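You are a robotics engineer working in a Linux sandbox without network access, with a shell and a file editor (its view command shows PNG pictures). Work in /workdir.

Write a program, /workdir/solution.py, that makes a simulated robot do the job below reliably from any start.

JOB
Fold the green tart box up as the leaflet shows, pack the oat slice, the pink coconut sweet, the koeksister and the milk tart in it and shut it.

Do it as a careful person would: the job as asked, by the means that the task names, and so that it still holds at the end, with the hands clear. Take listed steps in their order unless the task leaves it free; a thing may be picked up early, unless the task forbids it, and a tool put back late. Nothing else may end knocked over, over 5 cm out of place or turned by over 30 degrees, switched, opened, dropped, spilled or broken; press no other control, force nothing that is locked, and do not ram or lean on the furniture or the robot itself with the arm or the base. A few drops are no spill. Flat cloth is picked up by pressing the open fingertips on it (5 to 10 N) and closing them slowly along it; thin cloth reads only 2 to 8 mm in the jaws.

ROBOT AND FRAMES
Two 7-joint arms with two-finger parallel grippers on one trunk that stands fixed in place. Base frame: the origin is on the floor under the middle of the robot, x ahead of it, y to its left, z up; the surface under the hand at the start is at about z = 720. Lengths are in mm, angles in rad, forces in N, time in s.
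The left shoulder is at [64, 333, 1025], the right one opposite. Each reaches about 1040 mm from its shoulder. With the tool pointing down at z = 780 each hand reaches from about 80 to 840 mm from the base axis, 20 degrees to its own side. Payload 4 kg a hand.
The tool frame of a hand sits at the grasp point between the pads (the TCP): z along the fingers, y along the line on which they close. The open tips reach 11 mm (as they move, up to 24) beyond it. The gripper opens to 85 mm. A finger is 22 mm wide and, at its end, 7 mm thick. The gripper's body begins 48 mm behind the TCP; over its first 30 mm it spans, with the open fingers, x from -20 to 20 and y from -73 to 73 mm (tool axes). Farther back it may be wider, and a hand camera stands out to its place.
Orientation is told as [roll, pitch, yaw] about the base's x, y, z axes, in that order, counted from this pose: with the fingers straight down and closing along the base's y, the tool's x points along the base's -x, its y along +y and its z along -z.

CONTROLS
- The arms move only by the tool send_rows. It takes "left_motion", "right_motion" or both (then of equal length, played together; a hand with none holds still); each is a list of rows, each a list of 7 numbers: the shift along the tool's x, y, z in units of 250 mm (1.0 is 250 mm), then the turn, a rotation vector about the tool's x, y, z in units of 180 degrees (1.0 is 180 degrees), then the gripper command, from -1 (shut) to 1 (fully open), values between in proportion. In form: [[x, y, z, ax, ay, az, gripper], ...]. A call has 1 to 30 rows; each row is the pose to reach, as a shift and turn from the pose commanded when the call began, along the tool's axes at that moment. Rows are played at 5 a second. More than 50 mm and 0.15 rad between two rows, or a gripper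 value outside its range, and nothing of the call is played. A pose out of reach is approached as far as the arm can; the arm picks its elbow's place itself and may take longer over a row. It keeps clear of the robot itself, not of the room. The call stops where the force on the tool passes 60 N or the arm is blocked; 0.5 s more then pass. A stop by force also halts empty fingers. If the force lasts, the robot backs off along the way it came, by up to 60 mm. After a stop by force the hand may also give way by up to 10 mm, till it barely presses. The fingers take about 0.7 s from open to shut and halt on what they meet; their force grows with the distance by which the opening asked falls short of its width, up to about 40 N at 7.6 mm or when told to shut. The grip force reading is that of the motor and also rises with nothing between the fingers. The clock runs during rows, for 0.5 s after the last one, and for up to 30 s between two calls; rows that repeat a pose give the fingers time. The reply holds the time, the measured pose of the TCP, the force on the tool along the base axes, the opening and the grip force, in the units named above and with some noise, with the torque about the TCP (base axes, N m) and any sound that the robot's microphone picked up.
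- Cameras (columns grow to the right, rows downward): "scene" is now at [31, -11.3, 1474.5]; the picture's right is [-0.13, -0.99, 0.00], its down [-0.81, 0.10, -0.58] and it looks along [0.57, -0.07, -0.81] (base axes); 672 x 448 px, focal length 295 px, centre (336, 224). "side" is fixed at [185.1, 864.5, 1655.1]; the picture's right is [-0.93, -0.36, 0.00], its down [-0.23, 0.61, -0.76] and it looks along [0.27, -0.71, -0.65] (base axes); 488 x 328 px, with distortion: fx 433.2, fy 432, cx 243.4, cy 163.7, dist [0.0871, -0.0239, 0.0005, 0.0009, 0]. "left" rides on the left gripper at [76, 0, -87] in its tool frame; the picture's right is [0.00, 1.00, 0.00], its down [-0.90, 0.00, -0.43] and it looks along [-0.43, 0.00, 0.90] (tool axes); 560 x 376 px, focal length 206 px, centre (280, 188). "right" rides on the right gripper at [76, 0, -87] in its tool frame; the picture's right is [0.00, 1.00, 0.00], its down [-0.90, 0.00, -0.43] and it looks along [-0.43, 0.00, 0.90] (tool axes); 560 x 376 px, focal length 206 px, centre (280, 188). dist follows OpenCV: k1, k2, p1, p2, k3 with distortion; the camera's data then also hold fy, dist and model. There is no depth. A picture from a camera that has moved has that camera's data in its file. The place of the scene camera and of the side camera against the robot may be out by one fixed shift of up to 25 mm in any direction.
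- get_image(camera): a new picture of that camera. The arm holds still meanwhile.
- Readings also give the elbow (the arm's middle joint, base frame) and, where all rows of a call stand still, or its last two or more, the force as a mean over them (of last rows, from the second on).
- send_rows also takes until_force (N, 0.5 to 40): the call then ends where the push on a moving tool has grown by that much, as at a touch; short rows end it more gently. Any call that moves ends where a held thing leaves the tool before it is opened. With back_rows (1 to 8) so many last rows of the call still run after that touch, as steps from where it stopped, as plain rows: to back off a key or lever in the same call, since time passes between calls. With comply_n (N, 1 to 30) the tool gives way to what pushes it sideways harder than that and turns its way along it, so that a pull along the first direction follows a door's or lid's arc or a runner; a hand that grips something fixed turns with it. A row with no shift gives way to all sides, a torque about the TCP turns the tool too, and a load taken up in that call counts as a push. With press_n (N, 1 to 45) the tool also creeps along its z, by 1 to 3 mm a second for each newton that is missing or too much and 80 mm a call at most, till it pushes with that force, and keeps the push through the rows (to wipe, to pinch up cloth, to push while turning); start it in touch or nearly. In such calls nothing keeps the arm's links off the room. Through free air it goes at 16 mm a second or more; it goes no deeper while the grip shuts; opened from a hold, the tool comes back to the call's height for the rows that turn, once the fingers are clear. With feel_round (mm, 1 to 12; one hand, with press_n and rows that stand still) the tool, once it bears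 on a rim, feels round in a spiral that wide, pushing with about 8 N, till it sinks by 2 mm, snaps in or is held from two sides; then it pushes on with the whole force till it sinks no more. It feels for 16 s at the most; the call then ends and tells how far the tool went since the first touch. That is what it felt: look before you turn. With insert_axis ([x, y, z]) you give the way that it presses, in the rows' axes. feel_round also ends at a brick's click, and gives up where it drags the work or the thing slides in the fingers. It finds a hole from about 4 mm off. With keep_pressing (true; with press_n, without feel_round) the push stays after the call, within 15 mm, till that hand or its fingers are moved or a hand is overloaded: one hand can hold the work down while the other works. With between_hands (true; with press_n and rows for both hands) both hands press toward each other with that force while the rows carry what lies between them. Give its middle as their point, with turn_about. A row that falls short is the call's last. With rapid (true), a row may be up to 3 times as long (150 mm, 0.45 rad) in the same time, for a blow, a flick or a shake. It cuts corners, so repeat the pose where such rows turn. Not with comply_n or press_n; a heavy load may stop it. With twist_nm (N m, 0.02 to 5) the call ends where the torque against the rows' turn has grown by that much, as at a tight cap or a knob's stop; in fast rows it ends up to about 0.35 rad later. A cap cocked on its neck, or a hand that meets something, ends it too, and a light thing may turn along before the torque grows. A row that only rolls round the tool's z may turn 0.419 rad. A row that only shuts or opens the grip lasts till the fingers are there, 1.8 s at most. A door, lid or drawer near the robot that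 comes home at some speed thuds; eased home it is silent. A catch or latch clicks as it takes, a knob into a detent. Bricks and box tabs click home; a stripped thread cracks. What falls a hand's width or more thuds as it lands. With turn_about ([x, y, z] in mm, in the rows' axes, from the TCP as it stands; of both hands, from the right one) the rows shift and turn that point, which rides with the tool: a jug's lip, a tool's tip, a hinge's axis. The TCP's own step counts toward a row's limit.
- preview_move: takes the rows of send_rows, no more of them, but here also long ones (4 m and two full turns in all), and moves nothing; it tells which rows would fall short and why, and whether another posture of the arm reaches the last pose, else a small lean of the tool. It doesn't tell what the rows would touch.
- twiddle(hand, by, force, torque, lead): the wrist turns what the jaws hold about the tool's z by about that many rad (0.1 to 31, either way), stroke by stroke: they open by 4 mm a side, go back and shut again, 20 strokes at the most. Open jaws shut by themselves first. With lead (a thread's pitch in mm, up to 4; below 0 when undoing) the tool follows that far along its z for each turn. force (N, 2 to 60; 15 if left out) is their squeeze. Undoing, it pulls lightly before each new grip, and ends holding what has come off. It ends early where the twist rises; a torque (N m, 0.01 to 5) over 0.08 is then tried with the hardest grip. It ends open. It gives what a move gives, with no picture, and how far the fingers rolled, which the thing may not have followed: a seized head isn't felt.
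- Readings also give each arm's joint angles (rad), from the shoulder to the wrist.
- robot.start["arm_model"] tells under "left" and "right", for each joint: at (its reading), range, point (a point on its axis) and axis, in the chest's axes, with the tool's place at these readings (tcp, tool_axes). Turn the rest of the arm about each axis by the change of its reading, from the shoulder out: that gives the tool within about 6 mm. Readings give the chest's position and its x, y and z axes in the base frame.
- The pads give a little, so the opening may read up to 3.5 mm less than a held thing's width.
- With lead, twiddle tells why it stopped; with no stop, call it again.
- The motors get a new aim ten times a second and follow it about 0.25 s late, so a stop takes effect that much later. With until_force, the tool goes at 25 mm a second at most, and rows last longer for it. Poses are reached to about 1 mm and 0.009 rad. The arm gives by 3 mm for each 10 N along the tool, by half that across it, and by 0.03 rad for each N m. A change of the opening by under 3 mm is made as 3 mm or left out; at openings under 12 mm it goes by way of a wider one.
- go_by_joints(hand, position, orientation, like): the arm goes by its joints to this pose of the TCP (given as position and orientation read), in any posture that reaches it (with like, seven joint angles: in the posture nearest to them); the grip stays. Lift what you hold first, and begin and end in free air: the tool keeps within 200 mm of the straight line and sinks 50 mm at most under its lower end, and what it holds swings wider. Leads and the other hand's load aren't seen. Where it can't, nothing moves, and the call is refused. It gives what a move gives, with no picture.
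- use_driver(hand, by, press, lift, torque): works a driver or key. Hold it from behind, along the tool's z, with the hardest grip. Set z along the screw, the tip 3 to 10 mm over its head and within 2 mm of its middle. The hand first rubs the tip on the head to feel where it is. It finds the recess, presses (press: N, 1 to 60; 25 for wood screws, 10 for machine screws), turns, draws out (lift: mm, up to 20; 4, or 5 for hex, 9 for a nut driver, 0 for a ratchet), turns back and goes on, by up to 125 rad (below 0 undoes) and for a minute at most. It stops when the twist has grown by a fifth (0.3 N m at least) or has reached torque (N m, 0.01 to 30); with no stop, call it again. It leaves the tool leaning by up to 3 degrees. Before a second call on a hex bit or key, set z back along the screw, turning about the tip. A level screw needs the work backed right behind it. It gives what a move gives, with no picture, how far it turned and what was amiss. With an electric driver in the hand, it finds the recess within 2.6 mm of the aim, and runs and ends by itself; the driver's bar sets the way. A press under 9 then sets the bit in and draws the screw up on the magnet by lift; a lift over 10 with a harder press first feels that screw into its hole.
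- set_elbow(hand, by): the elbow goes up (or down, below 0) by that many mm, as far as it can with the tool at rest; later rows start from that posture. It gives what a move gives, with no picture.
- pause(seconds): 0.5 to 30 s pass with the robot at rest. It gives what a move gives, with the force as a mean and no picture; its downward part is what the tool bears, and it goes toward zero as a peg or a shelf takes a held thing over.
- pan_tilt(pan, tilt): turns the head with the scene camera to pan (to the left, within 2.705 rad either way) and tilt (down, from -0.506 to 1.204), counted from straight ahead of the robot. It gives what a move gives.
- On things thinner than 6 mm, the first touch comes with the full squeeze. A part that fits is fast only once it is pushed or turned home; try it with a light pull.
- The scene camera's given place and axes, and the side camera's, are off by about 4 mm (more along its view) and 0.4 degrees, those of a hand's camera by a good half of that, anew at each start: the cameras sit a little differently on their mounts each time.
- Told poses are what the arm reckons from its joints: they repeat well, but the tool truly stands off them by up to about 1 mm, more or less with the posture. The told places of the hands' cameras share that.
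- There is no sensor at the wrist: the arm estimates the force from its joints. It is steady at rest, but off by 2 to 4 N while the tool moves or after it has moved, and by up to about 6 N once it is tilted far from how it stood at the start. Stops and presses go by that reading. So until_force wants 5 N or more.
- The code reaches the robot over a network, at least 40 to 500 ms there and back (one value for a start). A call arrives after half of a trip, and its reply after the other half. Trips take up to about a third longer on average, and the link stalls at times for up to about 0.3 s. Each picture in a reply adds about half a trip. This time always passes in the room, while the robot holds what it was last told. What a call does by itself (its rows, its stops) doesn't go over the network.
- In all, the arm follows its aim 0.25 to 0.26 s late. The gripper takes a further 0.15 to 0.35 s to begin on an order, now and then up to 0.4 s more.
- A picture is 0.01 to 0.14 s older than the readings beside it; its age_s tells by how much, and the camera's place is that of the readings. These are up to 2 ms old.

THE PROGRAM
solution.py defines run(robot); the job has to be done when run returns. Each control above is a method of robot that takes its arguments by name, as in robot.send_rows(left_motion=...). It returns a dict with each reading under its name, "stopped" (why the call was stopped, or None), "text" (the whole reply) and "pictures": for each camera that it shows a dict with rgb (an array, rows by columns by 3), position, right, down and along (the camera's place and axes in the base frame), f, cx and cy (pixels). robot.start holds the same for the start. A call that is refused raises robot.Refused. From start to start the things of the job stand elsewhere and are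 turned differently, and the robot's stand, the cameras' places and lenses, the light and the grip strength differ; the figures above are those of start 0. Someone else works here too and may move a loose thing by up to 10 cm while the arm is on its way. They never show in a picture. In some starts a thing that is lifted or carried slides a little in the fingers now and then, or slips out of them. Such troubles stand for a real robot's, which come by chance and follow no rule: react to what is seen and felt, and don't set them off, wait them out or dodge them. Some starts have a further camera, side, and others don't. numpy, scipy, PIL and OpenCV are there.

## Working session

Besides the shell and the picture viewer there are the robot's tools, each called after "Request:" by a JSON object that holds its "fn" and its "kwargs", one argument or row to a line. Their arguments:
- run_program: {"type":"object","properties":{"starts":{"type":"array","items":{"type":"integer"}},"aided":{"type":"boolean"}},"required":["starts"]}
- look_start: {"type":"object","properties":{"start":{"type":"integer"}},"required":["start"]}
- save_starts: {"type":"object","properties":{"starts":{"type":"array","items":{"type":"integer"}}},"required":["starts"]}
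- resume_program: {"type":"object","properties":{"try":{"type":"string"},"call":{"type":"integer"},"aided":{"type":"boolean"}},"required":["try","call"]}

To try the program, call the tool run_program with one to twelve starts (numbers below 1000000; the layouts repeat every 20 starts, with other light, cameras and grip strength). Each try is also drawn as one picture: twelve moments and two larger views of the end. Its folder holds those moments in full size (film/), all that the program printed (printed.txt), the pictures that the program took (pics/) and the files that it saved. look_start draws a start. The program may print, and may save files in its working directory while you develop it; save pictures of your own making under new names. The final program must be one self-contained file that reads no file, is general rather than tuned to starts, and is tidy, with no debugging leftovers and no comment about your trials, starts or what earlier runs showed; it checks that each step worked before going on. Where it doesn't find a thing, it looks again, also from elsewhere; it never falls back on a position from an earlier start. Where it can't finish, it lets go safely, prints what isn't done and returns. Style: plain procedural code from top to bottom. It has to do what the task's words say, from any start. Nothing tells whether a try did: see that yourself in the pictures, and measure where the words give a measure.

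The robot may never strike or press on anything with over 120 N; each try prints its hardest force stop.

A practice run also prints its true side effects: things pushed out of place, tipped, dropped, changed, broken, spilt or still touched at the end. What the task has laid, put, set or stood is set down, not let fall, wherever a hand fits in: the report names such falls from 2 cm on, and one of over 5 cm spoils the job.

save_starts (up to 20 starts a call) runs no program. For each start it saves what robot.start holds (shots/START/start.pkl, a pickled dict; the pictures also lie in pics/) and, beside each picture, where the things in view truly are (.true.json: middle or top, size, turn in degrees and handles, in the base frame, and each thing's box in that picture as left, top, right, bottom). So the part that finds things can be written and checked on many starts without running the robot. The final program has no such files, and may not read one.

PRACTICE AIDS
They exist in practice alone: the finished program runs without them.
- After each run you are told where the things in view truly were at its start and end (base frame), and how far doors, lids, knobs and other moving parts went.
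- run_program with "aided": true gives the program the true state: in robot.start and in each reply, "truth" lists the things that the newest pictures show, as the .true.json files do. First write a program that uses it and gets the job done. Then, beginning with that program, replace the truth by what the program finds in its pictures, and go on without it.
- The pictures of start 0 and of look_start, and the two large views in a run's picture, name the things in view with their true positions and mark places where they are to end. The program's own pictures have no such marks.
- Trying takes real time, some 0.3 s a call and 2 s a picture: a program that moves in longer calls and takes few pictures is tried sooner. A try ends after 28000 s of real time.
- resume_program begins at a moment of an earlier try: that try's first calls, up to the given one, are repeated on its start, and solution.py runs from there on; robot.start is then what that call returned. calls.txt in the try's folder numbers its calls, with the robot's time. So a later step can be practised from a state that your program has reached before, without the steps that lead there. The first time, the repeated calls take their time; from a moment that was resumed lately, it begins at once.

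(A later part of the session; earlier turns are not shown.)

```bash
cd /workdir && cat src/motion.py src/vision.py
```

```text
import re
from collections import defaultdict, namedtuple
from contextlib import suppress

import cv2
import numpy as np
from scipy.optimize import least_squares
from scipy.spatial.transform import Rotation

HANDS = ('left', 'right')
SHOULDER = {'left': np.array([64.0, 333.0]), 'right': np.array([64.0, -333.0])}
DOWNWARD = np.diag([-1.0, 1.0, -1.0])      # tool axes with the fingers straight down
U, V, UP = np.eye(3)

Pose = namedtuple('Pose', 'place axes gap')

now = {}        # the newest readings
aim = {}        # the pose last commanded to each hand
heard = []      # the sounds picked up so far
box = defaultdict(float, z=720.0)       # its place, its crease angles and the cameras' mounting errors
home = {}       # where the box lay at first


class Trouble(Exception):
    """A step did not go as planned."""


def vec(*numbers):
    return np.array(numbers, float)


def sin(degrees):
    return np.sin(np.radians(degrees))


def cos(degrees):
    return np.cos(np.radians(degrees))


def turn(axis, degrees):
    return Rotation.from_rotvec(axis / np.linalg.norm(axis) * np.radians(degrees)).as_matrix()


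def tool(yaw, lean=0, toward=U):
    """Tool axes: pointing down, turned by yaw, then the wrist leaned toward a direction."""
    return turn(np.cross(UP, toward), lean) @ turn(UP, yaw) @ DOWNWARD


def yaw_of(axes):
    """The tool's yaw, within the range that the wrists can turn through."""
    return (np.degrees(np.arctan2(-axes[0, 1] - axes[1, 0], axes[1, 1] - axes[0, 0])) + 30) % 360 - 30


def reach(gap):
    """How far the finger ends stand beyond the TCP at this opening."""
    return 24 - 57.5 * (1 - np.sqrt(1 - ((gap / 2 - 5.6) / 57.5) ** 2))


def in_room(points):
    """Points of the box frame in the base frame. From the floor's middle, U runs along the front wall and V backward."""
    return vec(box['x'], box['y'], box['z']) + points @ turn(UP, box['yaw']).T


def in_box(points):
    return (points - vec(box['x'], box['y'], box['z'])) @ turn(UP, box['yaw'])


def at(point, axes, gap, x=0, y=0):
    """The pose that puts the finger ends, offset by x and y, on a point of the box frame."""
    return Pose(in_room(point - axes @ vec(x, y, reach(gap))), turn(UP, box['yaw']) @ axes, gap)


def measured(hand):
    axes = Rotation.from_euler('xyz', now[hand + '_orientation']).as_matrix() @ DOWNWARD
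    return Pose(vec(*now[hand + '_position']), axes, aim[hand].gap)


def shifted(pose, by):
    return pose._replace(place=pose.place + by)


def note(reply):
    now.update(reply)
    for sounds in re.findall(r'heard: (.*)', reply['text']):
        heard.extend(sounds.split(', '))
    return reply


def between(a, b, share):
    spin = Rotation.from_matrix(a.axes.T @ b.axes).as_rotvec()
    return Pose(a.place + (b.place - a.place) * share,
                a.axes @ Rotation.from_rotvec(spin * share).as_matrix(),
                a.gap + (b.gap - a.gap) * share)


def bridge(start, goal, step):
    """Even steps that take the hands together from their start poses to their goals."""
    count = 1
    for hand in HANDS:
        spin = Rotation.from_matrix(start[hand].axes.T @ goal[hand].axes).magnitude()
        way = np.linalg.norm(goal[hand].place - start[hand].place)
        count = max(count, int(np.ceil(max(way / step, spin / 0.14))))
    return [{hand: between(start[hand], goal[hand], (k + 1) / count) for hand in HANDS} for k in range(count)]


def row_for(start, pose):
    spin = Rotation.from_matrix(start.axes.T @ pose.axes).as_rotvec()
    numbers = [*start.axes.T @ (pose.place - start.place) / 250, *spin / np.pi, np.clip(pose.gap / 42.5 - 1, -1, 1)]
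    return [float(number) for number in numbers]


def move(robot, step=40, **paths):
    """Take one hand or both through their lists of poses, at most step mm a row."""
    rows, last = [], dict(aim)
    for k in range(max(map(len, paths.values()))):
        goal = {hand: paths[hand][k] if k < len(paths.get(hand, ())) else last[hand] for hand in HANDS}
        rows += bridge(last, goal, step)
        last = goal
    moving, setbacks = list(paths), 0
    while rows:
        batch = rows[:30]
        reply = note(robot.send_rows(**{hand + '_motion': [row_for(aim[hand], row[hand]) for row in batch]
                                        for hand in moving}))
        stop = reply['stopped']
        short = re.search(r'(left|right) hand out of reach.*?row (\d+).*?short by ([\d.]+) mm', reply['text'])
        if not stop and not short:
            aim.update(batch[-1])
            rows = rows[30:]
            continue
        row = re.search(r'row (\d+)', reply['text'])
        done = min(int(row[1]), len(batch)) if row else len(batch)
        aim.update(batch[done - 1])
        for hand in HANDS if stop else [short[1]]:
            aim[hand] = measured(hand)
        setbacks += 1
        harmless = 'left the tool' in stop if stop else float(short[3]) < 12
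        if not harmless or setbacks > 12:
            raise Trouble(stop or 'a pose is out of reach')
        rows = rows[done - 1 if stop else done:]
        if rows:
            rows[:1] = bridge(aim, rows[0], 25)
        moving = HANDS


def go(robot, hand, poses, step=40):
    move(robot, step, **{hand: poses})


def feel_way(robot, hand, goal, step):
    """Go straight to the goal, unless the hand meets something or loses what it holds. Gives the way left."""
    rows = [row_for(aim[hand], row[hand]) for row in bridge(aim, aim | {hand: goal}, step)]
    stopped = note(robot.send_rows(**{hand + '_motion': rows}, until_force=6))['stopped']
    aim[hand] = measured(hand) if stopped else goal
    return np.linalg.norm(aim[hand].place - goal.place)


def set_gap(robot, hand, gap):
    go(robot, hand, [aim[hand]._replace(gap=gap)] * 5)
    return now[hand + '_gripper_width']


def wait(robot, seconds):
    note(robot.pause(seconds=seconds))


# ---------------------------------------------------------------- the box and how it is seen

def strip(v0, half0, v1, half1):
    return [(-half0, v0), (half0, v0), (half1, v1), (-half1, v1)]


def blank_panels():
    """For each panel: its parent, a point of its crease, the way it runs from there, and its flat outline."""
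    panels = {'floor': (None, (0, 0), V, strip(-96.5, 91.5, 96.5, 91.5)),
              'front': ('floor', (0, -96.5), -V, strip(-96.5, 94, -147.5, 94)),
              'ridge': ('front', (0, -147.5), -V, strip(-147.5, 90.5, -154.5, 90.5)),
              'inner': ('ridge', (0, -154.5), -V, strip(-154.5, 89.5, -203, 86.5)),
              'back': ('floor', (0, 96.5), V, strip(96.5, 92, 148, 92)),
              'lid': ('back', (0, 148), V, strip(148, 87.5, 331, 87.5)),
              'flap': ('lid', (0, 331), V, strip(331, 83, 374, 71))}
    for su, side in SIDES.items():
        panels[side + ' side'] = ('floor', (su * 91.5, 0), su * U,
                                  vec((91.5, -93), (143, -93), (143, 93), (91.5, 93)) * (su, 1))
        panels[side + ' wing'] = ('lid', (su * 87, 0), su * U,
                                  vec((87, 154.5), (96, 157), (107, 163), (119, 178), (130, 198), (130, 307),
                                      (87, 324)) * (su, 1))
        for sv, end in ENDS.items():
            panels[f'{side} {end} ear'] = (side + ' side', (0, sv * 93), sv * V,
                                           vec((95, 93), (141, 93), (141, 133), (131, 152), (95, 152)) * (su, sv))
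    return panels


SIDES = {-1: 'near', 1: 'far'}
ENDS = {-1: 'front', 1: 'back'}
PANELS = blank_panels()


def panel_frames(model):
    """For each panel, the turn and the shift that take its points from the flat blank into the room."""
    frames = {None: (turn(UP, model['yaw']), vec(model['x'], model['y'], model['z'] + 1.5))}
    for name, (parent, crease, way, _) in PANELS.items():
        axes, origin = frames[parent]
        fold, crease = turn(np.cross(way, UP), model[name]), vec(*crease, 0)
        frames[name] = (axes @ fold, origin + axes @ (crease - fold @ crease))
    return frames


def mount_names(camera):
    return [f'{camera} camera {k}' for k in range(6)]


def lens(picture, model):
    """The camera's place and axes, corrected for its mounting error."""
    error = vec(*(model[name] for name in mount_names(picture['camera'])))
    axes = vec(picture['right'], picture['down'], picture['along'])
    return picture['position'] + error[:3] @ axes, Rotation.from_rotvec(np.radians(error[3:])).as_matrix() @ axes


def project(picture, points, model=box):
    eye, axes = lens(picture, model)
    rays = (points - eye) @ axes.T
    return rays[..., :2] / np.maximum(rays[..., 2:], 1) * picture['f'] + (picture['cx'] - 0.5, picture['cy'] - 0.5)


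def sample(image, pixels):
    """The image's values at a grid of pixels; 0 beyond its rim."""
    return cv2.remap(image, np.float32(pixels), None, cv2.INTER_LINEAR)


def prepare(picture, camera):
    """Add maps of how green each pixel is, and of what is card (1), wood (-1) or neither (0)."""
    rgb = cv2.GaussianBlur(np.float32(picture['rgb']), (0, 0), 0.7)
    red, green, blue = cv2.split(rgb)
    hue = (green - red) / (green + red + 20)
    card = (hue > 0.06) & (green > blue)
    wood = (hue < 0.0) & (red - blue > 0.12 * red + 4)
    return dict(picture, camera=camera, tone=np.log(rgb + 12), green=green - red, card=np.float32(card) - wood)


def look(robot, camera):
    return prepare(note(robot.get_image(camera=camera))['pictures'][camera], camera)


def faces(picture, model):
    """Each panel's face toward the camera, on the flat blank and in the picture, and all of them as a mask."""
    frames, eye = panel_frames(model), lens(picture, model)[0]
    mask = np.zeros(picture['card'].shape, np.uint8)
    found = []
    for name, (*_, outline) in PANELS.items():
        axes, origin = frames[name]
        flat = np.c_[outline, np.full(len(outline), 1.5 * np.sign((eye - origin) @ axes[:, 2]))]
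        pixels = project(picture, flat @ axes.T + origin, model)
        cv2.fillPoly(mask, [np.int32(np.clip(pixels, -4000, 4000) * 8)], 1, shift=3)
        found.append((name, flat, pixels))
    return found, mask


def overlap(picture, model):
    """How well the model's shape covers card and spares wood, in pixels."""
    return float(np.sum(picture['card'] * faces(picture, model)[1]))


def edge_marks(picture, model, radius):
    """Points on the model's silhouette, each with its outward normal and the nearest card edge in the picture."""
    found, mask = faces(picture, model)
    frames = panel_frames(model)
    names, points, pixels, normals = [], [], [], []
    for name, flat, corners in found:
        winding = np.sign(cv2.contourArea(np.float32(corners), True))
        for k in range(len(flat)):
            run = corners[k] - corners[k - 1]
            length = np.linalg.norm(run)
            shares = np.linspace(0, 1, int(min(length, 400) / 4) + 2)[1:-1, None]
            names += [name] * len(shares)
            points.append(flat[k - 1] + shares * (flat[k] - flat[k - 1]))
            pixels.append(project(picture, points[-1] @ frames[name][0].T + frames[name][1], model))
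            normals.append(np.tile(winding * vec(run[1], -run[0]) / max(length, 1e-6), (len(shares), 1)))
    points, pixels, normals = np.vstack(points), np.vstack(pixels), np.vstack(normals)
    offsets = np.arange(-radius - 2.5, radius + 2.6, 0.5)
    lines = pixels[:, None] + offsets[:, None] * normals[:, None]
    green, card = sample(picture['green'], lines), sample(picture['card'], lines)
    drop = (green[:, 3:-7] - green[:, 7:-3]) * (card[:, :-10] > 0.5) * (card[:, 10:] < -0.5)
    weights = np.maximum(drop - 0.7 * drop.max(1, keepdims=True), 0)
    weights *= np.abs(offsets[5:-5] - offsets[5:-5][drop.argmax(1), None]) <= 1.5
    outer = sample(1 - mask, (pixels + 2.5 * normals)[:, None])[:, 0] > 0
    keep = outer & (drop.max(1) > 4)
    offset = weights[keep] @ offsets[5:-5] / weights[keep].sum(1)
    return np.array(names)[keep], points[keep], normals[keep], pixels[keep] + offset[:, None] * normals[keep]


def fit(pictures, spreads, radii=(10, 4, 2.5)):
    """Adjust the named values of the box to the card's edges; gives the number of edge points that agree."""
    names = list(spreads)
    spread, before = vec(*spreads.values()), vec(*(box[name] for name in names))

    def misses(values):
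        model = box.copy()
        model.update(zip(names, values))
        frames = panel_frames(model)
        parts = []
        for picture, (panels, points, normals, edges) in zip(pictures, marks):
            placed = np.empty_like(points)
            for name in set(panels):
                placed[panels == name] = points[panels == name] @ frames[name][0].T + frames[name][1]
            parts.append(np.sum((project(picture, placed, model) - edges) * normals, 1))
        return np.r_[radius / 3 * np.arctan(np.concatenate(parts) / (radius / 3)), (values - before) / spread]

    for radius in radii:
        marks = [edge_marks(picture, box, radius) for picture in pictures]
        result = least_squares(misses, vec(*(box[name] for name in names)), x_scale=spread, max_nfev=12)
        box.update(zip(names, result.x))
    return int(np.sum(np.abs(result.fun[:-len(names)]) < 0.7))


def plan_grid(x0, x1, y0, y1, z, pitch):
    """Points of a level plane: x runs down the rows, y along the columns."""
    x, y = np.meshgrid(np.arange(x0, x1, pitch), np.arange(y0, y1, pitch), indexing='ij')
    return np.dstack([x, y, np.full(x.shape, float(z))])


def match_blank(picture):
    """The place and turn at which the flat blank best fits the picture, and the share of it that is seen there."""
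    pitch, half = 4, 100
    grid = plan_grid(350 - pitch * half, 850 + pitch * half, -450 - pitch * half, 450 + pitch * half, box['z'], pitch)
    card = sample(picture['card'], project(picture, grid))
    best = (0.0, 0.0, 0.0, 0.0)
    for yaw in range(-180, 180, 4):
        shape = np.zeros((2 * half + 1,) * 2, np.float32)
        for *_, outline in PANELS.values():
            cv2.fillPoly(shape, [np.int32((outline @ turn(UP, yaw)[:2, :2].T / pitch + half)[:, ::-1] * 8)], 1, shift=3)
        scores = cv2.matchTemplate(card, shape, cv2.TM_CCORR) / shape.sum()
        row, column = np.unravel_index(scores.argmax(), scores.shape)
        best = max(best, (scores.max(), *grid[row + half, column + half, :2], yaw))
    return best
```

```bash
cd /workdir && cat src/sweets.py src/pack.py
```

```text
# ---------------------------------------------------------------- the sweets and how they are seen

# size; squareness of the outline; heights at which the outline shows, toward the eye and away from it;
# jaw opening that just holds it; its place in the box, where the back row is filled first
Sweet = namedtuple('Sweet', 'name length width squareness heights grip spot')
SWEETS = (Sweet('oat slice', 60.5, 42, 12, (3, 17), 40.5, (28, 50)),
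          Sweet('pink coconut sweet', 51, 35, 12, (1, 19), 32.5, (-33, 55)),
          Sweet('koeksister', 92, 27, 3, (13, 13), 26.3, (-36, -29)),
          Sweet('milk tart', 58, 58, 2, (20, 20), 52.8, (22, -38)))
BOARD, FLOOR, TALL = 10, 3, 20      # thickness of the cake board, of the card and of the sweets

Sighting = namedtuple('Sighting', 'score place yaw pitch')      # the place is the underside's middle, in the box frame


def lie(yaw, pitch):
    """A sweet's axes: along it, across it and up from its underside."""
    return turn(UP, yaw) @ turn(V, pitch)


def sweet_scores(picture, sweet, places, axes, margin):
    """For each place: the share of the sweet's outline that shows as an edge with the right colour inside."""
    def tones(points):
        return sample(picture['tone'], project(picture, in_room(points)))

    angles = np.radians(np.arange(5, 360, 10))
    unit = np.c_[np.cos(angles), np.sin(angles), 0 * angles]
    unit /= np.linalg.norm(unit, sweet.squareness, 1, True)
    half = vec(sweet.length, sweet.width, 1) / 2
    normals = np.sign(unit) * np.abs(unit) ** (sweet.squareness - 1) / half @ axes.T
    normals /= np.linalg.norm(normals, 2, 1, True)
    rim = places[:, None] + unit * half @ axes.T
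    facing = np.sum((in_box(picture['position']) - rim) * normals, 2, keepdims=True) > 0
    rim += np.where(facing, *sweet.heights) * axes[:, 2]
    inner, outer = tones(rim - margin * normals), tones(rim + margin * normals)
    yellower = (inner - outer) @ vec(0, 1, -1)      # pastry differs from the light table in little else
    contrast = np.tanh(np.maximum(np.linalg.norm(inner - outer, 2, 2) / 0.6, 14 * yellower - 0.4))
    contrast *= (inner[..., 0] > 0) & (outer[..., 0] > 0)
    red, green, blue = cv2.split(tones(places[:, None] + (0.6 * unit[::3] * half + sweet.heights[1] * UP) @ axes.T))
    tinted = blue > green - 0.02 if 'pink' in sweet.name else (blue < green - 0.05) | (green > np.log(255))
    return np.mean(contrast, 1) * np.mean(tinted & (red > green - 0.03), 1)


def match_sweet(pictures, sweet, centre, radius, pitch=0):
    """The best fit of the sweet within the radius of a point and at its height, found from coarse to fine."""
    best, yaws = Sighting(0.0, centre, 90.0, pitch), range(0, 180, 12)
    for spacing, margin, spin in ((4, 4, 6), (1.5, 2.5, 2), (0.5, 1.5, 0)):
        steps = np.arange(-radius, radius + 0.1, spacing)
        places = best.place + vec(*((u, v, 0) for u in steps for v in steps))
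        best = best._replace(score=0.0)
        for yaw in yaws if sweet.length > sweet.width or pitch else [90]:
            scores = np.mean([sweet_scores(picture, sweet, places, lie(yaw, pitch), margin) for picture in pictures], 0)
            if scores.max() > best.score:
                best = Sighting(scores.max(), places[scores.argmax()], yaw, pitch)
        radius, yaws = 1.5 * spacing, best.yaw + spin * np.linspace(-1.5, 1.5, 7)
    return best


def sight(pictures, sweet, centre, radius, stances, least=0.7):
    """The sweet near a point, in one of these stances (height, pitch); None unless it fits well, and best of all four."""
    best = max((match_sweet(pictures, sweet, vec(*centre[:2], height), radius, pitch) for height, pitch in stances),
               key=lambda sighting: sighting.score - 0.03 * bool(sighting.pitch))
    if best.pitch:
        best = max((match_sweet(pictures, sweet, best.place + rise * UP, 12, best.pitch + more)
                    for rise in range(-9, 7, 3) for more in (-6, 0, 6)), key=lambda sighting: sighting.score)
    rivals = [match_sweet(pictures, other, best.place, 12).score for other in SWEETS if other != sweet]
    seen('  fit', sweet, best, max(rivals))
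    return best if best.score > max(least, *rivals) else None


# ---------------------------------------------------------------- packing

NUDGE = 3.1         # the smallest change of the opening that the jaws follow
GRASP = 1           # height of the finger ends over a sweet's underside
WALLS = (91.5, 93)  # from the floor's middle to the middle of the walls
RIM = 54            # height of the walls


def find_sweet(robot, sweet):
    """Search before the box, in it and farther round, each from two places. Gives the sighting and its neighbours."""
    flat = [(BOARD, 0), (0, 0)]
    piled = [(FLOOR + rise, 0) for rise in (0, TALL / 2, TALL - 1)]
    leaning = [(1.5 + sweet.length / 2 * abs(sin(pitch)), pitch) for pitch in range(-66, 67, 12)]
    for u, v, yaw, stances in ((0, -300, 90, flat), (0, 20, 90, piled + leaning), (0, -130, 90, flat + leaning + [(RIM, 0)]),
                               (0, -270, 130, flat + leaning), (-120, -280, 90, flat), (100, -280, 90, flat)):
        pictures = []
        for aside in (-55, 55):
            travel(robot, 'right', at(vec(u, v, 170) + aside * tool(yaw)[:, 1], tool(yaw), aim['right'].gap))
            pictures.append(look(robot, 'right'))
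        found = sight(pictures, sweet, (u, v), 140, stances)
        if found and (v < 0 or within_walls(found)):
            levels = piled[:1] if within_walls(found) else flat
            others = {other: sight(pictures, other, found.place, 90, levels) for other in SWEETS if other != sweet}
            return found, {other: sighting for other, sighting in others.items() if sighting}
    raise Trouble(f'the {sweet.name} is not to be seen')


def within_walls(found):
    return np.all(np.abs(found.place[:2]) < WALLS)


def over_sweet(found, shift, height, gap):
    """The pose with the finger ends that high over the sweet's underside, shifted along and across it."""
    axes = lie(found.yaw, np.clip(found.pitch, -35, 35)) @ DOWNWARD
    middle = found.place + lie(found.yaw, found.pitch) @ (shift + TALL / 2 * UP)
    return at(middle + (TALL / 2 - height) * axes[:, 2], axes, gap)


def room_for(pose, neighbours):
    """The least distance from the open fingers to the walls of the box and to the neighbouring sweets."""
    back, x, y, side = np.meshgrid(np.arange(0, 73, 6), np.linspace(-1, 1, 7), np.linspace(0, 1, 6), (-1, 1))
    fingers = np.stack([x * (11 + back / 8), side * (pose.gap / 2 + y * np.interp(back, (18, 51), (8, 31))),
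                        reach(pose.gap) - back], -1)
    points = in_box(pose.place + fingers.reshape(-1, 3) @ pose.axes.T)
    room = np.maximum(np.abs(np.max(np.abs(points[:, :2]) - WALLS, 1)) - 5, points[:, 2] - RIM).min()
    for other, sighting in neighbours.items():
        local = (points - sighting.place - TALL / 2 * UP) @ lie(sighting.yaw, 0)
        room = min(room, np.max(np.abs(local) - vec(other.length, other.width, TALL) / 2, 1).min())
    return room


def free_grasp(sweet, found, neighbours):
    """The turn and the shift of the hand that keep its open fingers best clear of the sweet and of all else."""
    def merit(grasp):
        turned, (along, across, _) = grasp
        room = room_for(over_sweet(*grasp, GRASP, sweet.grip + 6 * NUDGE), neighbours)
        return min(5, room, 8 - abs(across)) - 0.1 * abs(along) - 0.01 * abs(turned.yaw - found.yaw)

    round_ = sweet.length == sweet.width
    yaws = range(30, 181, 15) if round_ and not found.pitch else [found.yaw]
    best = max(((found._replace(yaw=yaw), vec(along, across, 0)) for yaw in yaws
                for along in ((0, -5, 5) if round_ else (0, -6, 6, -12, 12)) for across in (0, -2, 2, -4, 4, -6, 6)),
               key=merit)
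    st(f'grasp {best[0].yaw:.0f} {best[1]} {merit(best):.1f}', ())
    if merit(best) < -4:
        raise Trouble(f'there is no room for the fingers beside the {sweet.name}')
    return best


def pick_sweet(robot, sweet, found, shift, grip):
    """Close in on the sweet, look again and shut the jaws on it gently. Tells whether it got that far."""
    opening = sweet.grip + 6 * NUDGE
    travel(robot, 'right', over_sweet(found, shift, 60, opening), 80)
    go(robot, 'right', [over_sweet(found, shift, 32, opening)], 10)
    if not within_walls(found):
        near = sight([look(robot, 'right')], sweet, found.place, 8, [(found.place[2], found.pitch)])
        if not near:
            return False
        if not found.pitch:
            turned = sweet.length > sweet.width and abs(sin(near.yaw - found.yaw)) > 0.2
            if turned or np.linalg.norm(near.place - found.place) > 6:
                return False
            found = found._replace(place=near.place)
    go(robot, 'right', [over_sweet(found, shift, 30, opening)])
    short = feel_way(robot, 'right', over_sweet(found, shift, GRASP, opening), 2)
    st(f'down {short:.1f}')
    if short > 9:
        return False
    height = GRASP + short
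    go(robot, 'right', [over_sweet(found, shift * (1, max(k - 2, 0) / 4, 0), height, grip + k * NUDGE)
                        for k in (5, 4, 3, 2, 1, 0) for _ in range(4)])
    st('grip')
    go(robot, 'right', [over_sweet(found, shift * U, height + 15, grip)], 5)
    return True


def in_jaws(robot, sweet):
    """Where the sweet shows between the fingers, if it does."""
    pose = aim['right']
    ends = in_box(pose.place) - reach(pose.gap) * UP
    stances = [(ends[2] - GRASP - slide, pitch) for slide in (0, 6, 12) for pitch in (0, -20, 20)]
    return sight([look(robot, 'right')], sweet, ends, 16, stances, 0.62)


def bring_to(robot, spot, height):
    """Carry the sweet to that height over the spot, square over the front wall and clear of the sides."""
    lane = max(in_box(aim['right'].place)[1], -170)
    go(robot, 'right', [above(aim['right'], height),
                        *(at((spot[0], v, height), tool(90), aim['right'].gap) for v in (lane, spot[1]))], 25)


def set_down(robot, sweet, spot):
    """Lower the jaws till the sweet bears, and open them there. Tells whether they got down to the floor."""
    def hand(height, opening=0):
        return at((*spot, height), tool(90), aim['right'].gap + opening)

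    go(robot, 'right', [hand(62)], 8)
    for _ in range(3):
        short = feel_way(robot, 'right', hand(FLOOR + GRASP), 3)
        if short < 9 or not in_jaws(robot, sweet):
            break
    st(f'set {short:.1f}')
    go(robot, 'right', [hand(FLOOR + GRASP + short, 3 * NUDGE)] * 6)
    go(robot, 'right', [above(aim['right'], 80)], 15)
    return short < 15


def carry_sweet(robot, sweet):
    """Bring the sweet from wherever it lies to its place in the box, and again if it slips on the way."""
    grip, slipped = sweet.grip, False
    for _ in range(5):
        found, neighbours = find_sweet(robot, sweet)
        if not slipped and not found.pitch and np.linalg.norm(found.place - (*sweet.spot, FLOOR)) < 8:
            return
        found, shift = free_grasp(sweet, found, neighbours)
        if not pick_sweet(robot, sweet, found, shift, grip):
            continue
        spot = sweet.spot + vec(0, shift[0])
        bring_to(robot, spot, 68 + 0.5 * max(abs(found.pitch) - 30, 0))
        slipped = not (in_jaws(robot, sweet) and set_down(robot, sweet, spot))
        if slipped:
            grip = max(grip - 0.7, sweet.grip - 1.4)
        elif sight([look(robot, 'right')], sweet, sweet.spot, 6, [(FLOOR, 0)]):
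            return
    raise Trouble(f'the {sweet.name} is not in its place')


def pack_sweet(robot, sweet):
    park(robot, 'right')
    look_at_lid(robot)
    try:
        carry_sweet(robot, sweet)
    except Trouble:
        if aim['right'].gap <= sweet.grip:      # it may still be in the jaws, which must not open high up
            bring_to(robot, sweet.spot, 68)
            set_down(robot, sweet, sweet.spot)
        raise


# ---------------------------------------------------------------- leaflet step 8: shutting the lid

def front_tip(v, height, lean):
    """The pose of the shut right fingers with their inner edge at this point of the box's middle plane."""
    return at((0, v, height), tool(90, lean, -V), 0, x=-11)


def lower_lid(robot):
    """Stand the back wall up and push the lid over till its wings are between the sides."""
    back, lid = box['back'], box['lid']
    slope = back + lid - 35
    travel(robot, 'right', front_tip(-115, 35, 30), 100)
    go(robot, 'right', [front_tip(-98.5, 35, 30)], 4)
    go(robot, 'left', [behind_lid(back, lid, 290, 70, off=30), behind_lid(back, lid, 170, slope, off=50),
                       behind_lid(back, lid, 40, slope, off=14)], 25)
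    st('behind')
    go(robot, 'left', [behind_lid(back + (90 - back) * k, lid, 40, slope + (55 - slope) * k)
                       for k in np.linspace(0, 1, 8)], 4)
    st('upright')
    go(robot, 'left', [behind_lid(93, 25, 44, 58), behind_lid(93, 35, 47, 60)], 3)
    st('35')
    go(robot, 'left', [behind_lid(93, 45, 50, 62), behind_lid(93, 58, 52, 66)], 2)
    st('58')
    if np.linalg.norm(measured('left').place - aim['left'].place) > 6:
        go(robot, 'left', [behind_lid(93, 30, 44, 58), behind_lid(45, 20, 40, 30)], 6)
        raise Trouble('the wings do not go in between the sides')


def tuck_flap(robot):
    """Hold the lid low, with one finger on it and one behind the back wall, and steer the flap in."""
    go(robot, 'left', [behind_lid(93, 58, 52, 66, gap) for gap in range(10, 70, 10)]
       + [behind_lid(92, 66, 52, 62, 60)] + [behind_lid(91, 72, 52, 60, gap) for gap in (60, 56, 52, 52, 52)], 2)
    st('backed')
    go(robot, 'right', [front_tip(-125, 45, 30), front_tip(-135, 95, 20), front_tip(-105, 94, 15)], 8)
    go(robot, 'right', [front_tip(-90, 90, 12), front_tip(-76, 84, 10)], 2)
    st('tucked')
    move(robot, 2, right=[front_tip(-79, 59, 10)], left=[behind_lid(91, 81, 52, 60, 50)])
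    st('entered')
    go(robot, 'right', [front_tip(-100, 62, 10), front_tip(-105, 105, 10), front_tip(-55, 105, 0)], 6)
    st('caught')
    go(robot, 'right', [front_tip(-55, 75, 0), front_tip(-58, 55, 0)], 3)
    wait(robot, 10)
    st('down')
    move(robot, 10, right=[front_tip(-58, 62, 0), front_tip(-90, 130, 10)],
         left=[behind_lid(91, 81, 52, 60, 65), behind_lid(91, 30, 90, 70, 65, 50)])


def shut_lid(robot):
    park(robot, 'right')
    look_at_lid(robot, 60)
    lower_lid(robot)
    mark('lowered')
    tuck_flap(robot)
    for hand in HANDS:
        park(robot, hand)
    wait(robot, 5)
    box.update(back=88, lid=92)
    inspect(robot, {'back': range(46, 95, 7), 'lid': range(50, 98, 7), 'flap': (20, 88)})
    if box['back'] < 78 or box['back'] + box['lid'] < 171:
        box['flap'] = 65
        raise Trouble('the lid does not stay shut')


# ---------------------------------------------------------------- the job

def let_go(robot):
    """Take the load off, open the jaws, and draw both hands back and away."""
    for hand in HANDS:
        with suppress(Trouble, robot.Refused):
            go(robot, hand, [measured(hand)], 8)
            set_gap(robot, hand, min(aim[hand].gap + 14, 85))
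            go(robot, hand, [shifted(aim[hand], -70 * aim[hand].axes[:, 2])._replace(gap=85)], 8)
        with suppress(Trouble, robot.Refused):
            note(robot.set_elbow(hand=hand, by=200))
            park(robot, hand)


def attempt(robot, step, arguments):
    """Do a step, up to three times. Tells whether it worked."""
    for _ in range(3):
        try:
            step(robot, *arguments)
            return True
        except (Trouble, robot.Refused) as trouble:
            print(f'Setback: {trouble}.')
            st('at trouble')
            let_go(robot)
    return False


def run(robot):
    steps = [('find the flat box', survey),
             *((f'fold up the {SIDES[su]} side', fold_side, su) for su in (1, -1)),
             *((f'fold in the {ENDS[sv]} ears', fold_ears, sv) for sv in (1, -1)),
             ('roll and lock the front wall', fold_front),
             ('fold the back wall, the wings and the flap', fold_lid),
             *((f'pack the {sweet.name}', pack_sweet, sweet) for sweet in SWEETS),
             ('shut the lid', shut_lid)]
    note(robot.start)
    for hand in HANDS:
        aim[hand] = Pose(None, None, min(now[hand + '_gripper_width'], 85))
        aim[hand] = measured(hand)
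    for k, (_, step, *arguments) in enumerate(steps):
        if not attempt(robot, step, arguments):
            print('Not done:', '; '.join(name for name, *_ in steps[k:]) + '.')
            return
    print('The box is folded, packed and shut.')
```

```bash
cd /workdir && cat src/stages.py
```

```text
# ---------------------------------------------------------------- getting about, holding and looking

PARKS = {'left': ((0, 270, 300), 270), 'right': ((0, -200, 180), 90)}       # out of the way, facing the box


def above(pose, height):
    """The pose, raised if need be till the finger ends are that high over the table."""
    return shifted(pose, UP * max(0, box['z'] + height - (pose.place + 24 * pose.axes[:, 2])[2]))


def travel(robot, hand, pose, height=110):
    """Rise, cross over and come down to the pose; a wide turn is made with the fingers straight down."""
    start, end = above(aim[hand], height), above(pose, height)
    yaws = yaw_of(start.axes), yaw_of(end.axes)
    turns = [between(start, end, share)._replace(axes=tool(np.interp(share, (0, 1), yaws)))
             for share in (1 / 3, 2 / 3) if abs(yaws[1] - yaws[0]) > 80]
    go(robot, hand, [start, *turns, end])
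    if end.place[2] > pose.place[2]:
        go(robot, hand, [pose], 20)


def park(robot, hand):
    point, yaw = PARKS[hand]
    travel(robot, hand, at(point, tool(yaw), 85))
    note(robot.set_elbow(hand=hand, by=200))


def pad_at(point, axes, gap, side):
    """The pose that puts the end of one pad on the point: the pad that stands toward the given side."""
    return at(point, axes, gap, y=gap / 2 * np.sign(axes[:, 1] @ side))


def sunk(hand, touch, depth):
    """The aim that far below a touching pose at which the arm's own give pushes straight down."""
    inward = SHOULDER[hand] - touch.place[:2]
    return shifted(touch, depth * vec(*0.38 * inward / np.linalg.norm(inward), -1))


def bear_down(robot, hand, touch, depth):
    """Push down from a touching pose, by about 1 N for each mm. Gives the push."""
    go(robot, hand, [touch, sunk(hand, touch, depth)], 4)
    return now[hand + '_contact_force'][2]


def ease_off(robot, hand):
    pose = measured(hand)
    go(robot, hand, [pose, shifted(pose, 12 * UP)], 5)


def inspect(robot, creases={}):
    """Measure the box's place, and each of the given creases within its range of angles."""
    def cover(change):
        return sum(overlap(picture, box | change) for picture in pictures)

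    pictures = [look(robot, camera) for camera in ('scene', *HANDS)]
    for _ in range(12):
        for name, angles in creases.items():
            box.update(max(({name: angle} for angle in angles), key=cover))
        shift = max(({name: box[name] + size * unit} for name, unit in (('x', 4), ('y', 4), ('yaw', 1))
                     for size in (-8, -4, -2, 2, 4, 8)), key=cover)
        if cover(shift) < 1.03 * cover({}):
            break
        box.update(shift)
        st(f'SUM shifted {shift}')
    if fit(pictures, dict(x=4, y=4, yaw=1.5) | dict.fromkeys(creases, 10)) < 40:
        raise Trouble('the outline of the box is unclear')


def hold_floor(robot, hand, u, v, axes, depth):
    """Press the box's floor down at this point; start anew if the box turns out to have moved."""
    for _ in range(3):
        touch = at((u, v, 4), axes, 0)
        travel(robot, hand, shifted(touch, 11 * UP))
        push = bear_down(robot, hand, touch, depth)
        inspect(robot)
        if push > 12 and np.linalg.norm(at((u, v, 4), axes, 0).place - touch.place) < 10:
            return
        ease_off(robot, hand)
    raise Trouble('the floor of the box is not under the fingers')


def survey(robot):
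    """Find the flat blank, and set the cameras right on it."""
    move(robot, left=[at((500, 330, 220), tool(30), 85)], right=[at((560, -330, 220), tool(30), 85)])
    for hand in HANDS:
        note(robot.set_elbow(hand=hand, by=200))
    for pan, tilt in ((0, 0.95), (0.5, 0.95), (-0.5, 0.95), (0, 0.7)):
        note(robot.pan_tilt(pan=pan, tilt=tilt))
        scene = look(robot, 'scene')
        share, x, y, yaw = match_blank(scene)
        if share > 0.7:
            break
    else:
        raise Trouble('the flat box is not to be seen')
    box.update(x=x, y=y, yaw=yaw)
    pictures = []
    for hand, views in (('left', ((0, 200, 30), (100, 120, 120), (220, 200, 210))),
                        ('right', ((-100, 200, 30), (60, 120, 120), (-20, 200, 210)))):
        for v, height, yaw in views:
            travel(robot, hand, at((0, v, height), tool(yaw), 85))
            pictures.append(look(robot, hand))
        park(robot, hand)
    place = dict(x=30, y=30, yaw=5)
    fit(pictures, place, (30, 16, 8))
    mounts = {name: spread for hand in HANDS for name, spread in zip(mount_names(hand), [0.6] * 3 + [0.05] * 3)}
    if fit(pictures, place | mounts, (8, 4, 2.5)) < 400:
        raise Trouble('the outline of the flat box is unclear')
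    fit([scene], dict(zip(mount_names('scene'), [12] * 3 + [0.15] * 3)), (14, 6, 2.5))
    home.update({name: box[name] for name in place})


# ---------------------------------------------------------------- leaflet steps 2 and 3: sides and ears

def bend_side(robot, hand, holder, su, v):
    """Lift a flat side by its edge, get the pad behind it and press it well over, against its spring."""
    out = su * U

    def pad(r, height, gap=85, lean=3.5):
        return pad_at(vec(0, v, height) + (92 + r) * out, tool(90, lean, out), gap, out)

    def arc(angles):
        return [pad(40 * cos(a) + 1.5 * sin(a), 1.5 + 40 * sin(a) - 1.5 * cos(a), 30, 3.5 if su > 0 else 15)
                for a in angles]

    rest = aim[holder]
    braced = shifted(rest, turn(UP, box['yaw']) @ out * 5)
    travel(robot, hand, pad(58, 10))
    move(robot, 2.5, **{hand: [pad(58, -3.5), pad(51, -3.5), pad(38, -3)], holder: [rest, rest, braced]})
    go(robot, hand, [pad(51 * cos(a) - 13, 51 * sin(a) - a / 10) for a in (5, 15, 25, 35, 42)], 2)
    move(robot, 6, **{hand: [pad(38, 32), pad(56, 23), pad(56, 5)], holder: [rest]})
    go(robot, hand, [pad(47, 5), pad(42, 13), pad(31.6, 24.5), pad(21.4, 32.6)], 3)
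    go(robot, hand, arc(np.linspace(85, 149, 12)), 5)
    wait(robot, 12)
    go(robot, hand, arc(np.linspace(149, 90, 5)) + [pad(30, 44, 30), pad(30, 76, 30)], 10)


def fold_side(robot, su):
    name = SIDES[su] + ' side'
    if su > 0:
        hand, holder, v = 'right', 'left', -50
        hold_floor(robot, holder, -40, -35, tool(0, 15, vec(-0.5, 1, 0)), 20)
    else:
        hand, holder, v = 'left', 'right', 0
        hold_floor(robot, holder, 45, -10, tool(180, 15, vec(0.5, -1, 0)), 23)
    for _ in range(3):
        bend_side(robot, hand, holder, su, v)
        park(robot, hand)
        inspect(robot, {name: range(0, 100, 7)})
        if box[name] > 74:
            break
    else:
        raise Trouble(f'the {name} does not stand up')
    ease_off(robot, holder)
    park(robot, holder)


def bend_ear(robot, hand, su, sv):
    """Pinch a straight ear and swing it well in."""
    def pinch(angle, gap=0, out=0, height=24):
        point = vec(su * (92 + out - 42 * sin(angle)), sv * (93 + 42 * cos(angle)), height)
        return at(point, tool(180 + su * sv * (angle - 90)), gap)

    travel(robot, hand, pinch(0, 50, 6))
    go(robot, hand, [pinch(0, 30, 3), pinch(0, 10), pinch(0), pinch(0)], 2)
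    if now[hand + '_gripper_width'] < 1.5:
        set_gap(robot, hand, 50)
        return
    go(robot, hand, [pinch(angle) for angle in np.linspace(0, 150, 21)[1:]], 10)
    wait(robot, 4)
    go(robot, hand, [pinch(angle) for angle in np.linspace(150, 85, 10)] + [pinch(85, 10)] + [pinch(85, 20)] * 3
       + [pinch(85, 20, height=45), pinch(85, 20, height=85)], 15)


def fold_ears(robot, sv):
    hand, holder = HANDS[::sv]
    if sv > 0:
        hold_floor(robot, holder, 0, -55, tool(90, 20, -V), 18)
    else:
        hold_floor(robot, holder, 0, 35, tool(270, 25, V), 20)
    ears = {su: f'{side} {ENDS[sv]} ear' for su, side in SIDES.items()}
    for _ in range(3):
        for su, name in ears.items():
            if box[name] < 68:
                bend_ear(robot, hand, su, sv)
        park(robot, hand)
        inspect(robot, dict.fromkeys(ears.values(), (0, 85)))
        if min(box[name] for name in ears.values()) >= 68:
            break
    else:
        raise Trouble(f'the {ENDS[sv]} ears are not folded in')
    ease_off(robot, holder)
    park(robot, holder)


# ---------------------------------------------------------------- leaflet steps 4 and 5: the front wall

def front_pad(v, height, lean=3.5, gap=85):
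    return pad_at((0, v, height), tool(0, lean, -V), gap, -V)


def lift_inner_wall(robot):
    """Lift the inner wall by its edge, so that it stays clear of the table."""
    def edge(angle, push, lean=3.5, up=0):
        return front_pad(-150.5 - 52.5 * cos(angle) + push, 52.5 * sin(angle) + up, lean)

    travel(robot, 'right', edge(0, -6, up=10))
    go(robot, 'right', [edge(0, -6, up=-3.5), edge(0, 0, up=-3.5), edge(0, 11, up=-3)], 2.5)
    go(robot, 'right', [edge(angle, push, lean, -angle / 10) for angle, push, lean in
                        ((5, 11, 3.5), (15, 14, 5), (25, 19, 10), (35, 19, 15), (45, 15, 20), (58, 11, 20))], 2)
    go(robot, 'right', [edge(58, 0, 20, -6), front_pad(-207, 30, 25)], 6)


def hold_back_ears(robot):
    """Press both back ears onto the floor: that holds the box down and pulls its sides upright."""
    def fingers(v, height):
        return at((0, v, height), tool(270, 8, V), 85)

    box.update({'near side': 91, 'far side': 91})
    travel(robot, 'left', fingers(97, 66))
    go(robot, 'left', [fingers(97, 47), fingers(76, 43)], 3)
    if bear_down(robot, 'left', fingers(76, 43), 19) < 10:
        raise Trouble('the back ears are not under the fingers')


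def raise_front(robot):
    """Get the pad under the inner wall, stand the front wall up and tip the inner wall over."""
    def behind(front, inner, lean, gap=85, s=28):
        return front_pad(-96.5 - 54 * cos(front) - s * cos(front + inner) - 1.5 * sin(front + inner),
                         1.5 + 54 * sin(front) + s * sin(front + inner) - 1.5 * cos(front + inner), lean, gap)

    go(robot, 'right', [front_pad(-205, 14, 30), front_pad(-190, 4.5, 33)], 6)
    go(robot, 'right', [front_pad(-178, 12, 35), behind(0, 50, 35), behind(15, 50, 35), behind(30, 50, 35)], 3)
    go(robot, 'right', [behind(45, 50, 35, 60), behind(60, 50, 30, 40), behind(75, 50, 25, 40),
                        behind(92, 50, 20, 40)], 4)
    wait(robot, 6)
    go(robot, 'right', [behind(70, 35, 25, 40), front_pad(-150, 70, 25, 40), front_pad(-175, 115, 25, 40)], 12)


def tip_inner_wall(robot):
    """Press on the inner wall's free edge, so that it buckles inward at its own crease."""
    def fingers(distance, bearing, lean):
        return at((0, -96.5 - distance * cos(bearing), 1.5 + distance * sin(bearing)), tool(90, lean, -V), 0)

    chain = np.cumsum([box[name] for name in ('front', 'ridge', 'inner')])
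    out, up = vec(51, 7, 48.5) @ cos(chain), vec(51, 7, 48.5) @ sin(chain)
    distance, bearing = np.hypot(out, up), np.degrees(np.arctan2(up, out))
    travel(robot, 'right', fingers(distance + 14, bearing, 20))
    go(robot, 'right', [fingers(distance, bearing, 20), fingers(distance - 20, bearing - 8, 20)], 2.5)
    st('buckled')
    go(robot, 'right', [fingers(72, 80, 10), fingers(58, 99, 0)], 2.5)
    wait(robot, 6)
    st('tipped')
    go(robot, 'right', [fingers(90, 84, 8), fingers(120, 80, 8)], 8)


def roll_front(robot):
    """Back the front wall with one finger and roll the inner wall down against it with the other."""
    def jaws(outer, inner, aside=0):
        span, middle = vec(*inner) - outer, (vec(*inner) + outer) / 2
        axes = turn(V, -aside) @ tool(0, np.degrees(np.arctan2(span[1], span[0])), -V)
        return at((-35, *middle), axes, np.linalg.norm(span))

    travel(robot, 'right', jaws((-185, 85), (-144, 119)))
    go(robot, 'right', [jaws((-170, 44), (-129, 78))], 15)
    go(robot, 'right', [jaws((-145, 38), (-104, 72)), jaws((-120, 38), (-80, 69))], 6)
    go(robot, 'right', [jaws((-98.5, 38), (-68, 61))], 2.5)
    arc = [jaws((-98.5, 32), (-64, 46), 6), jaws((-98.5, 23), (-66, 30), 12), jaws((-98.5, 18), (-75, 20), 12)]
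    for _ in range(6):
        go(robot, 'right', arc + [jaws((-98.5, 16), (-84, 16), 12)] * 5 + [jaws((-98.5, 16), (-90, 16), 12)] * 5, 1.5)
        wait(robot, 4)
        st('rolled')
        if now['right_gripper_width'] < 14:
            return
        go(robot, 'right', arc[::-1], 4)        # the tabs have jammed on the floor
    raise Trouble('the inner wall does not roll down')


def release_front(robot):
    set_gap(robot, 'right', 50)
    go(robot, 'right', [shifted(aim['right'], -70 * aim['right'].axes[:, 2])], 15)


def press_hard(robot, hand, touch, force):
    """Push straight down from a touching pose, harder than a sunk aim can."""
    go(robot, hand, [touch], 4)
    way = touch.axes.T @ (sunk(hand, touch, 1).place - touch.place)
    rows = {hand + '_motion': [row_for(touch, touch)] * 30}
    reply = note(robot.send_rows(**rows, press_n=force, insert_axis=[float(part) for part in way / np.linalg.norm(way)]))
    aim.update({moved: measured(moved) for moved in (HANDS if reply['stopped'] else [hand])})


def lock_front(robot):
    """Press the ridge of the squeezed wall till its tabs click into the floor, then seat it with the jaws open."""
    grip, touch = aim['right'], at((45, -91, 57), tool(270, 15, V), 0)
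    ease_off(robot, 'left')
    travel(robot, 'left', shifted(touch, 10 * UP), 90)
    st('over')
    mark('over')
    for squeeze, force in ((8.5, 36), (5.4, 44), (2.3, 44)):
        set_gap(robot, 'right', squeeze)
        move(robot, 3, left=[touch, sunk('left', touch, 32)],
             right=[pose._replace(gap=squeeze) for pose in (grip, sunk('right', grip, 9))])
        st('pressed')
        wait(robot, 6)
        st('waited')
        if 'click' not in heard:
            press_hard(robot, 'left', touch, force)
            st(f'SUM hard {force}')
        go(robot, 'right', [measured('right')])
        set_gap(robot, 'right', 24)
        if 'click' in heard:
            go(robot, 'left', [sunk('left', touch, 32)], 4)
            wait(robot, 6)
            st('seated')
            ease_off(robot, 'left')
            return
        move(robot, 3, left=[shifted(touch, 4 * UP)], right=[grip._replace(gap=24)])
        st('again')
    set_gap(robot, 'right', 50)
    raise Trouble('the tabs of the front wall do not click home')


def look_at_front(robot):
    park(robot, 'right')
    inspect(robot, {'front': range(0, 91, 9), 'inner': range(0, 101, 10)})


def fold_front(robot):
    look_at_front(robot)
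    if box['front'] < 35:
        hold_floor(robot, 'left', 0, 35, tool(270, 25, V), 20)
        lift_inner_wall(robot)
        ease_off(robot, 'left')
    hold_back_ears(robot)
    if box['front'] < 35:
        raise_front(robot)
        box.update(ridge=2, inner=16)
        look_at_front(robot)
        if box['front'] < 35:
            raise Trouble('the front wall does not stand up')
    if box['ridge'] < 30:
        tip_inner_wall(robot)
    box.update(ridge=45, inner=65)
    roll_front(robot)
    lock_front(robot)
    park(robot, 'left')
    release_front(robot)
    park(robot, 'right')
    box.update(front=90, ridge=90, inner=90)
    inspect(robot, {'front': (50, 70, 90)})
    if box['front'] < 80:
        box.update(ridge=45, inner=65)
        raise Trouble('the front wall does not stay locked')
```

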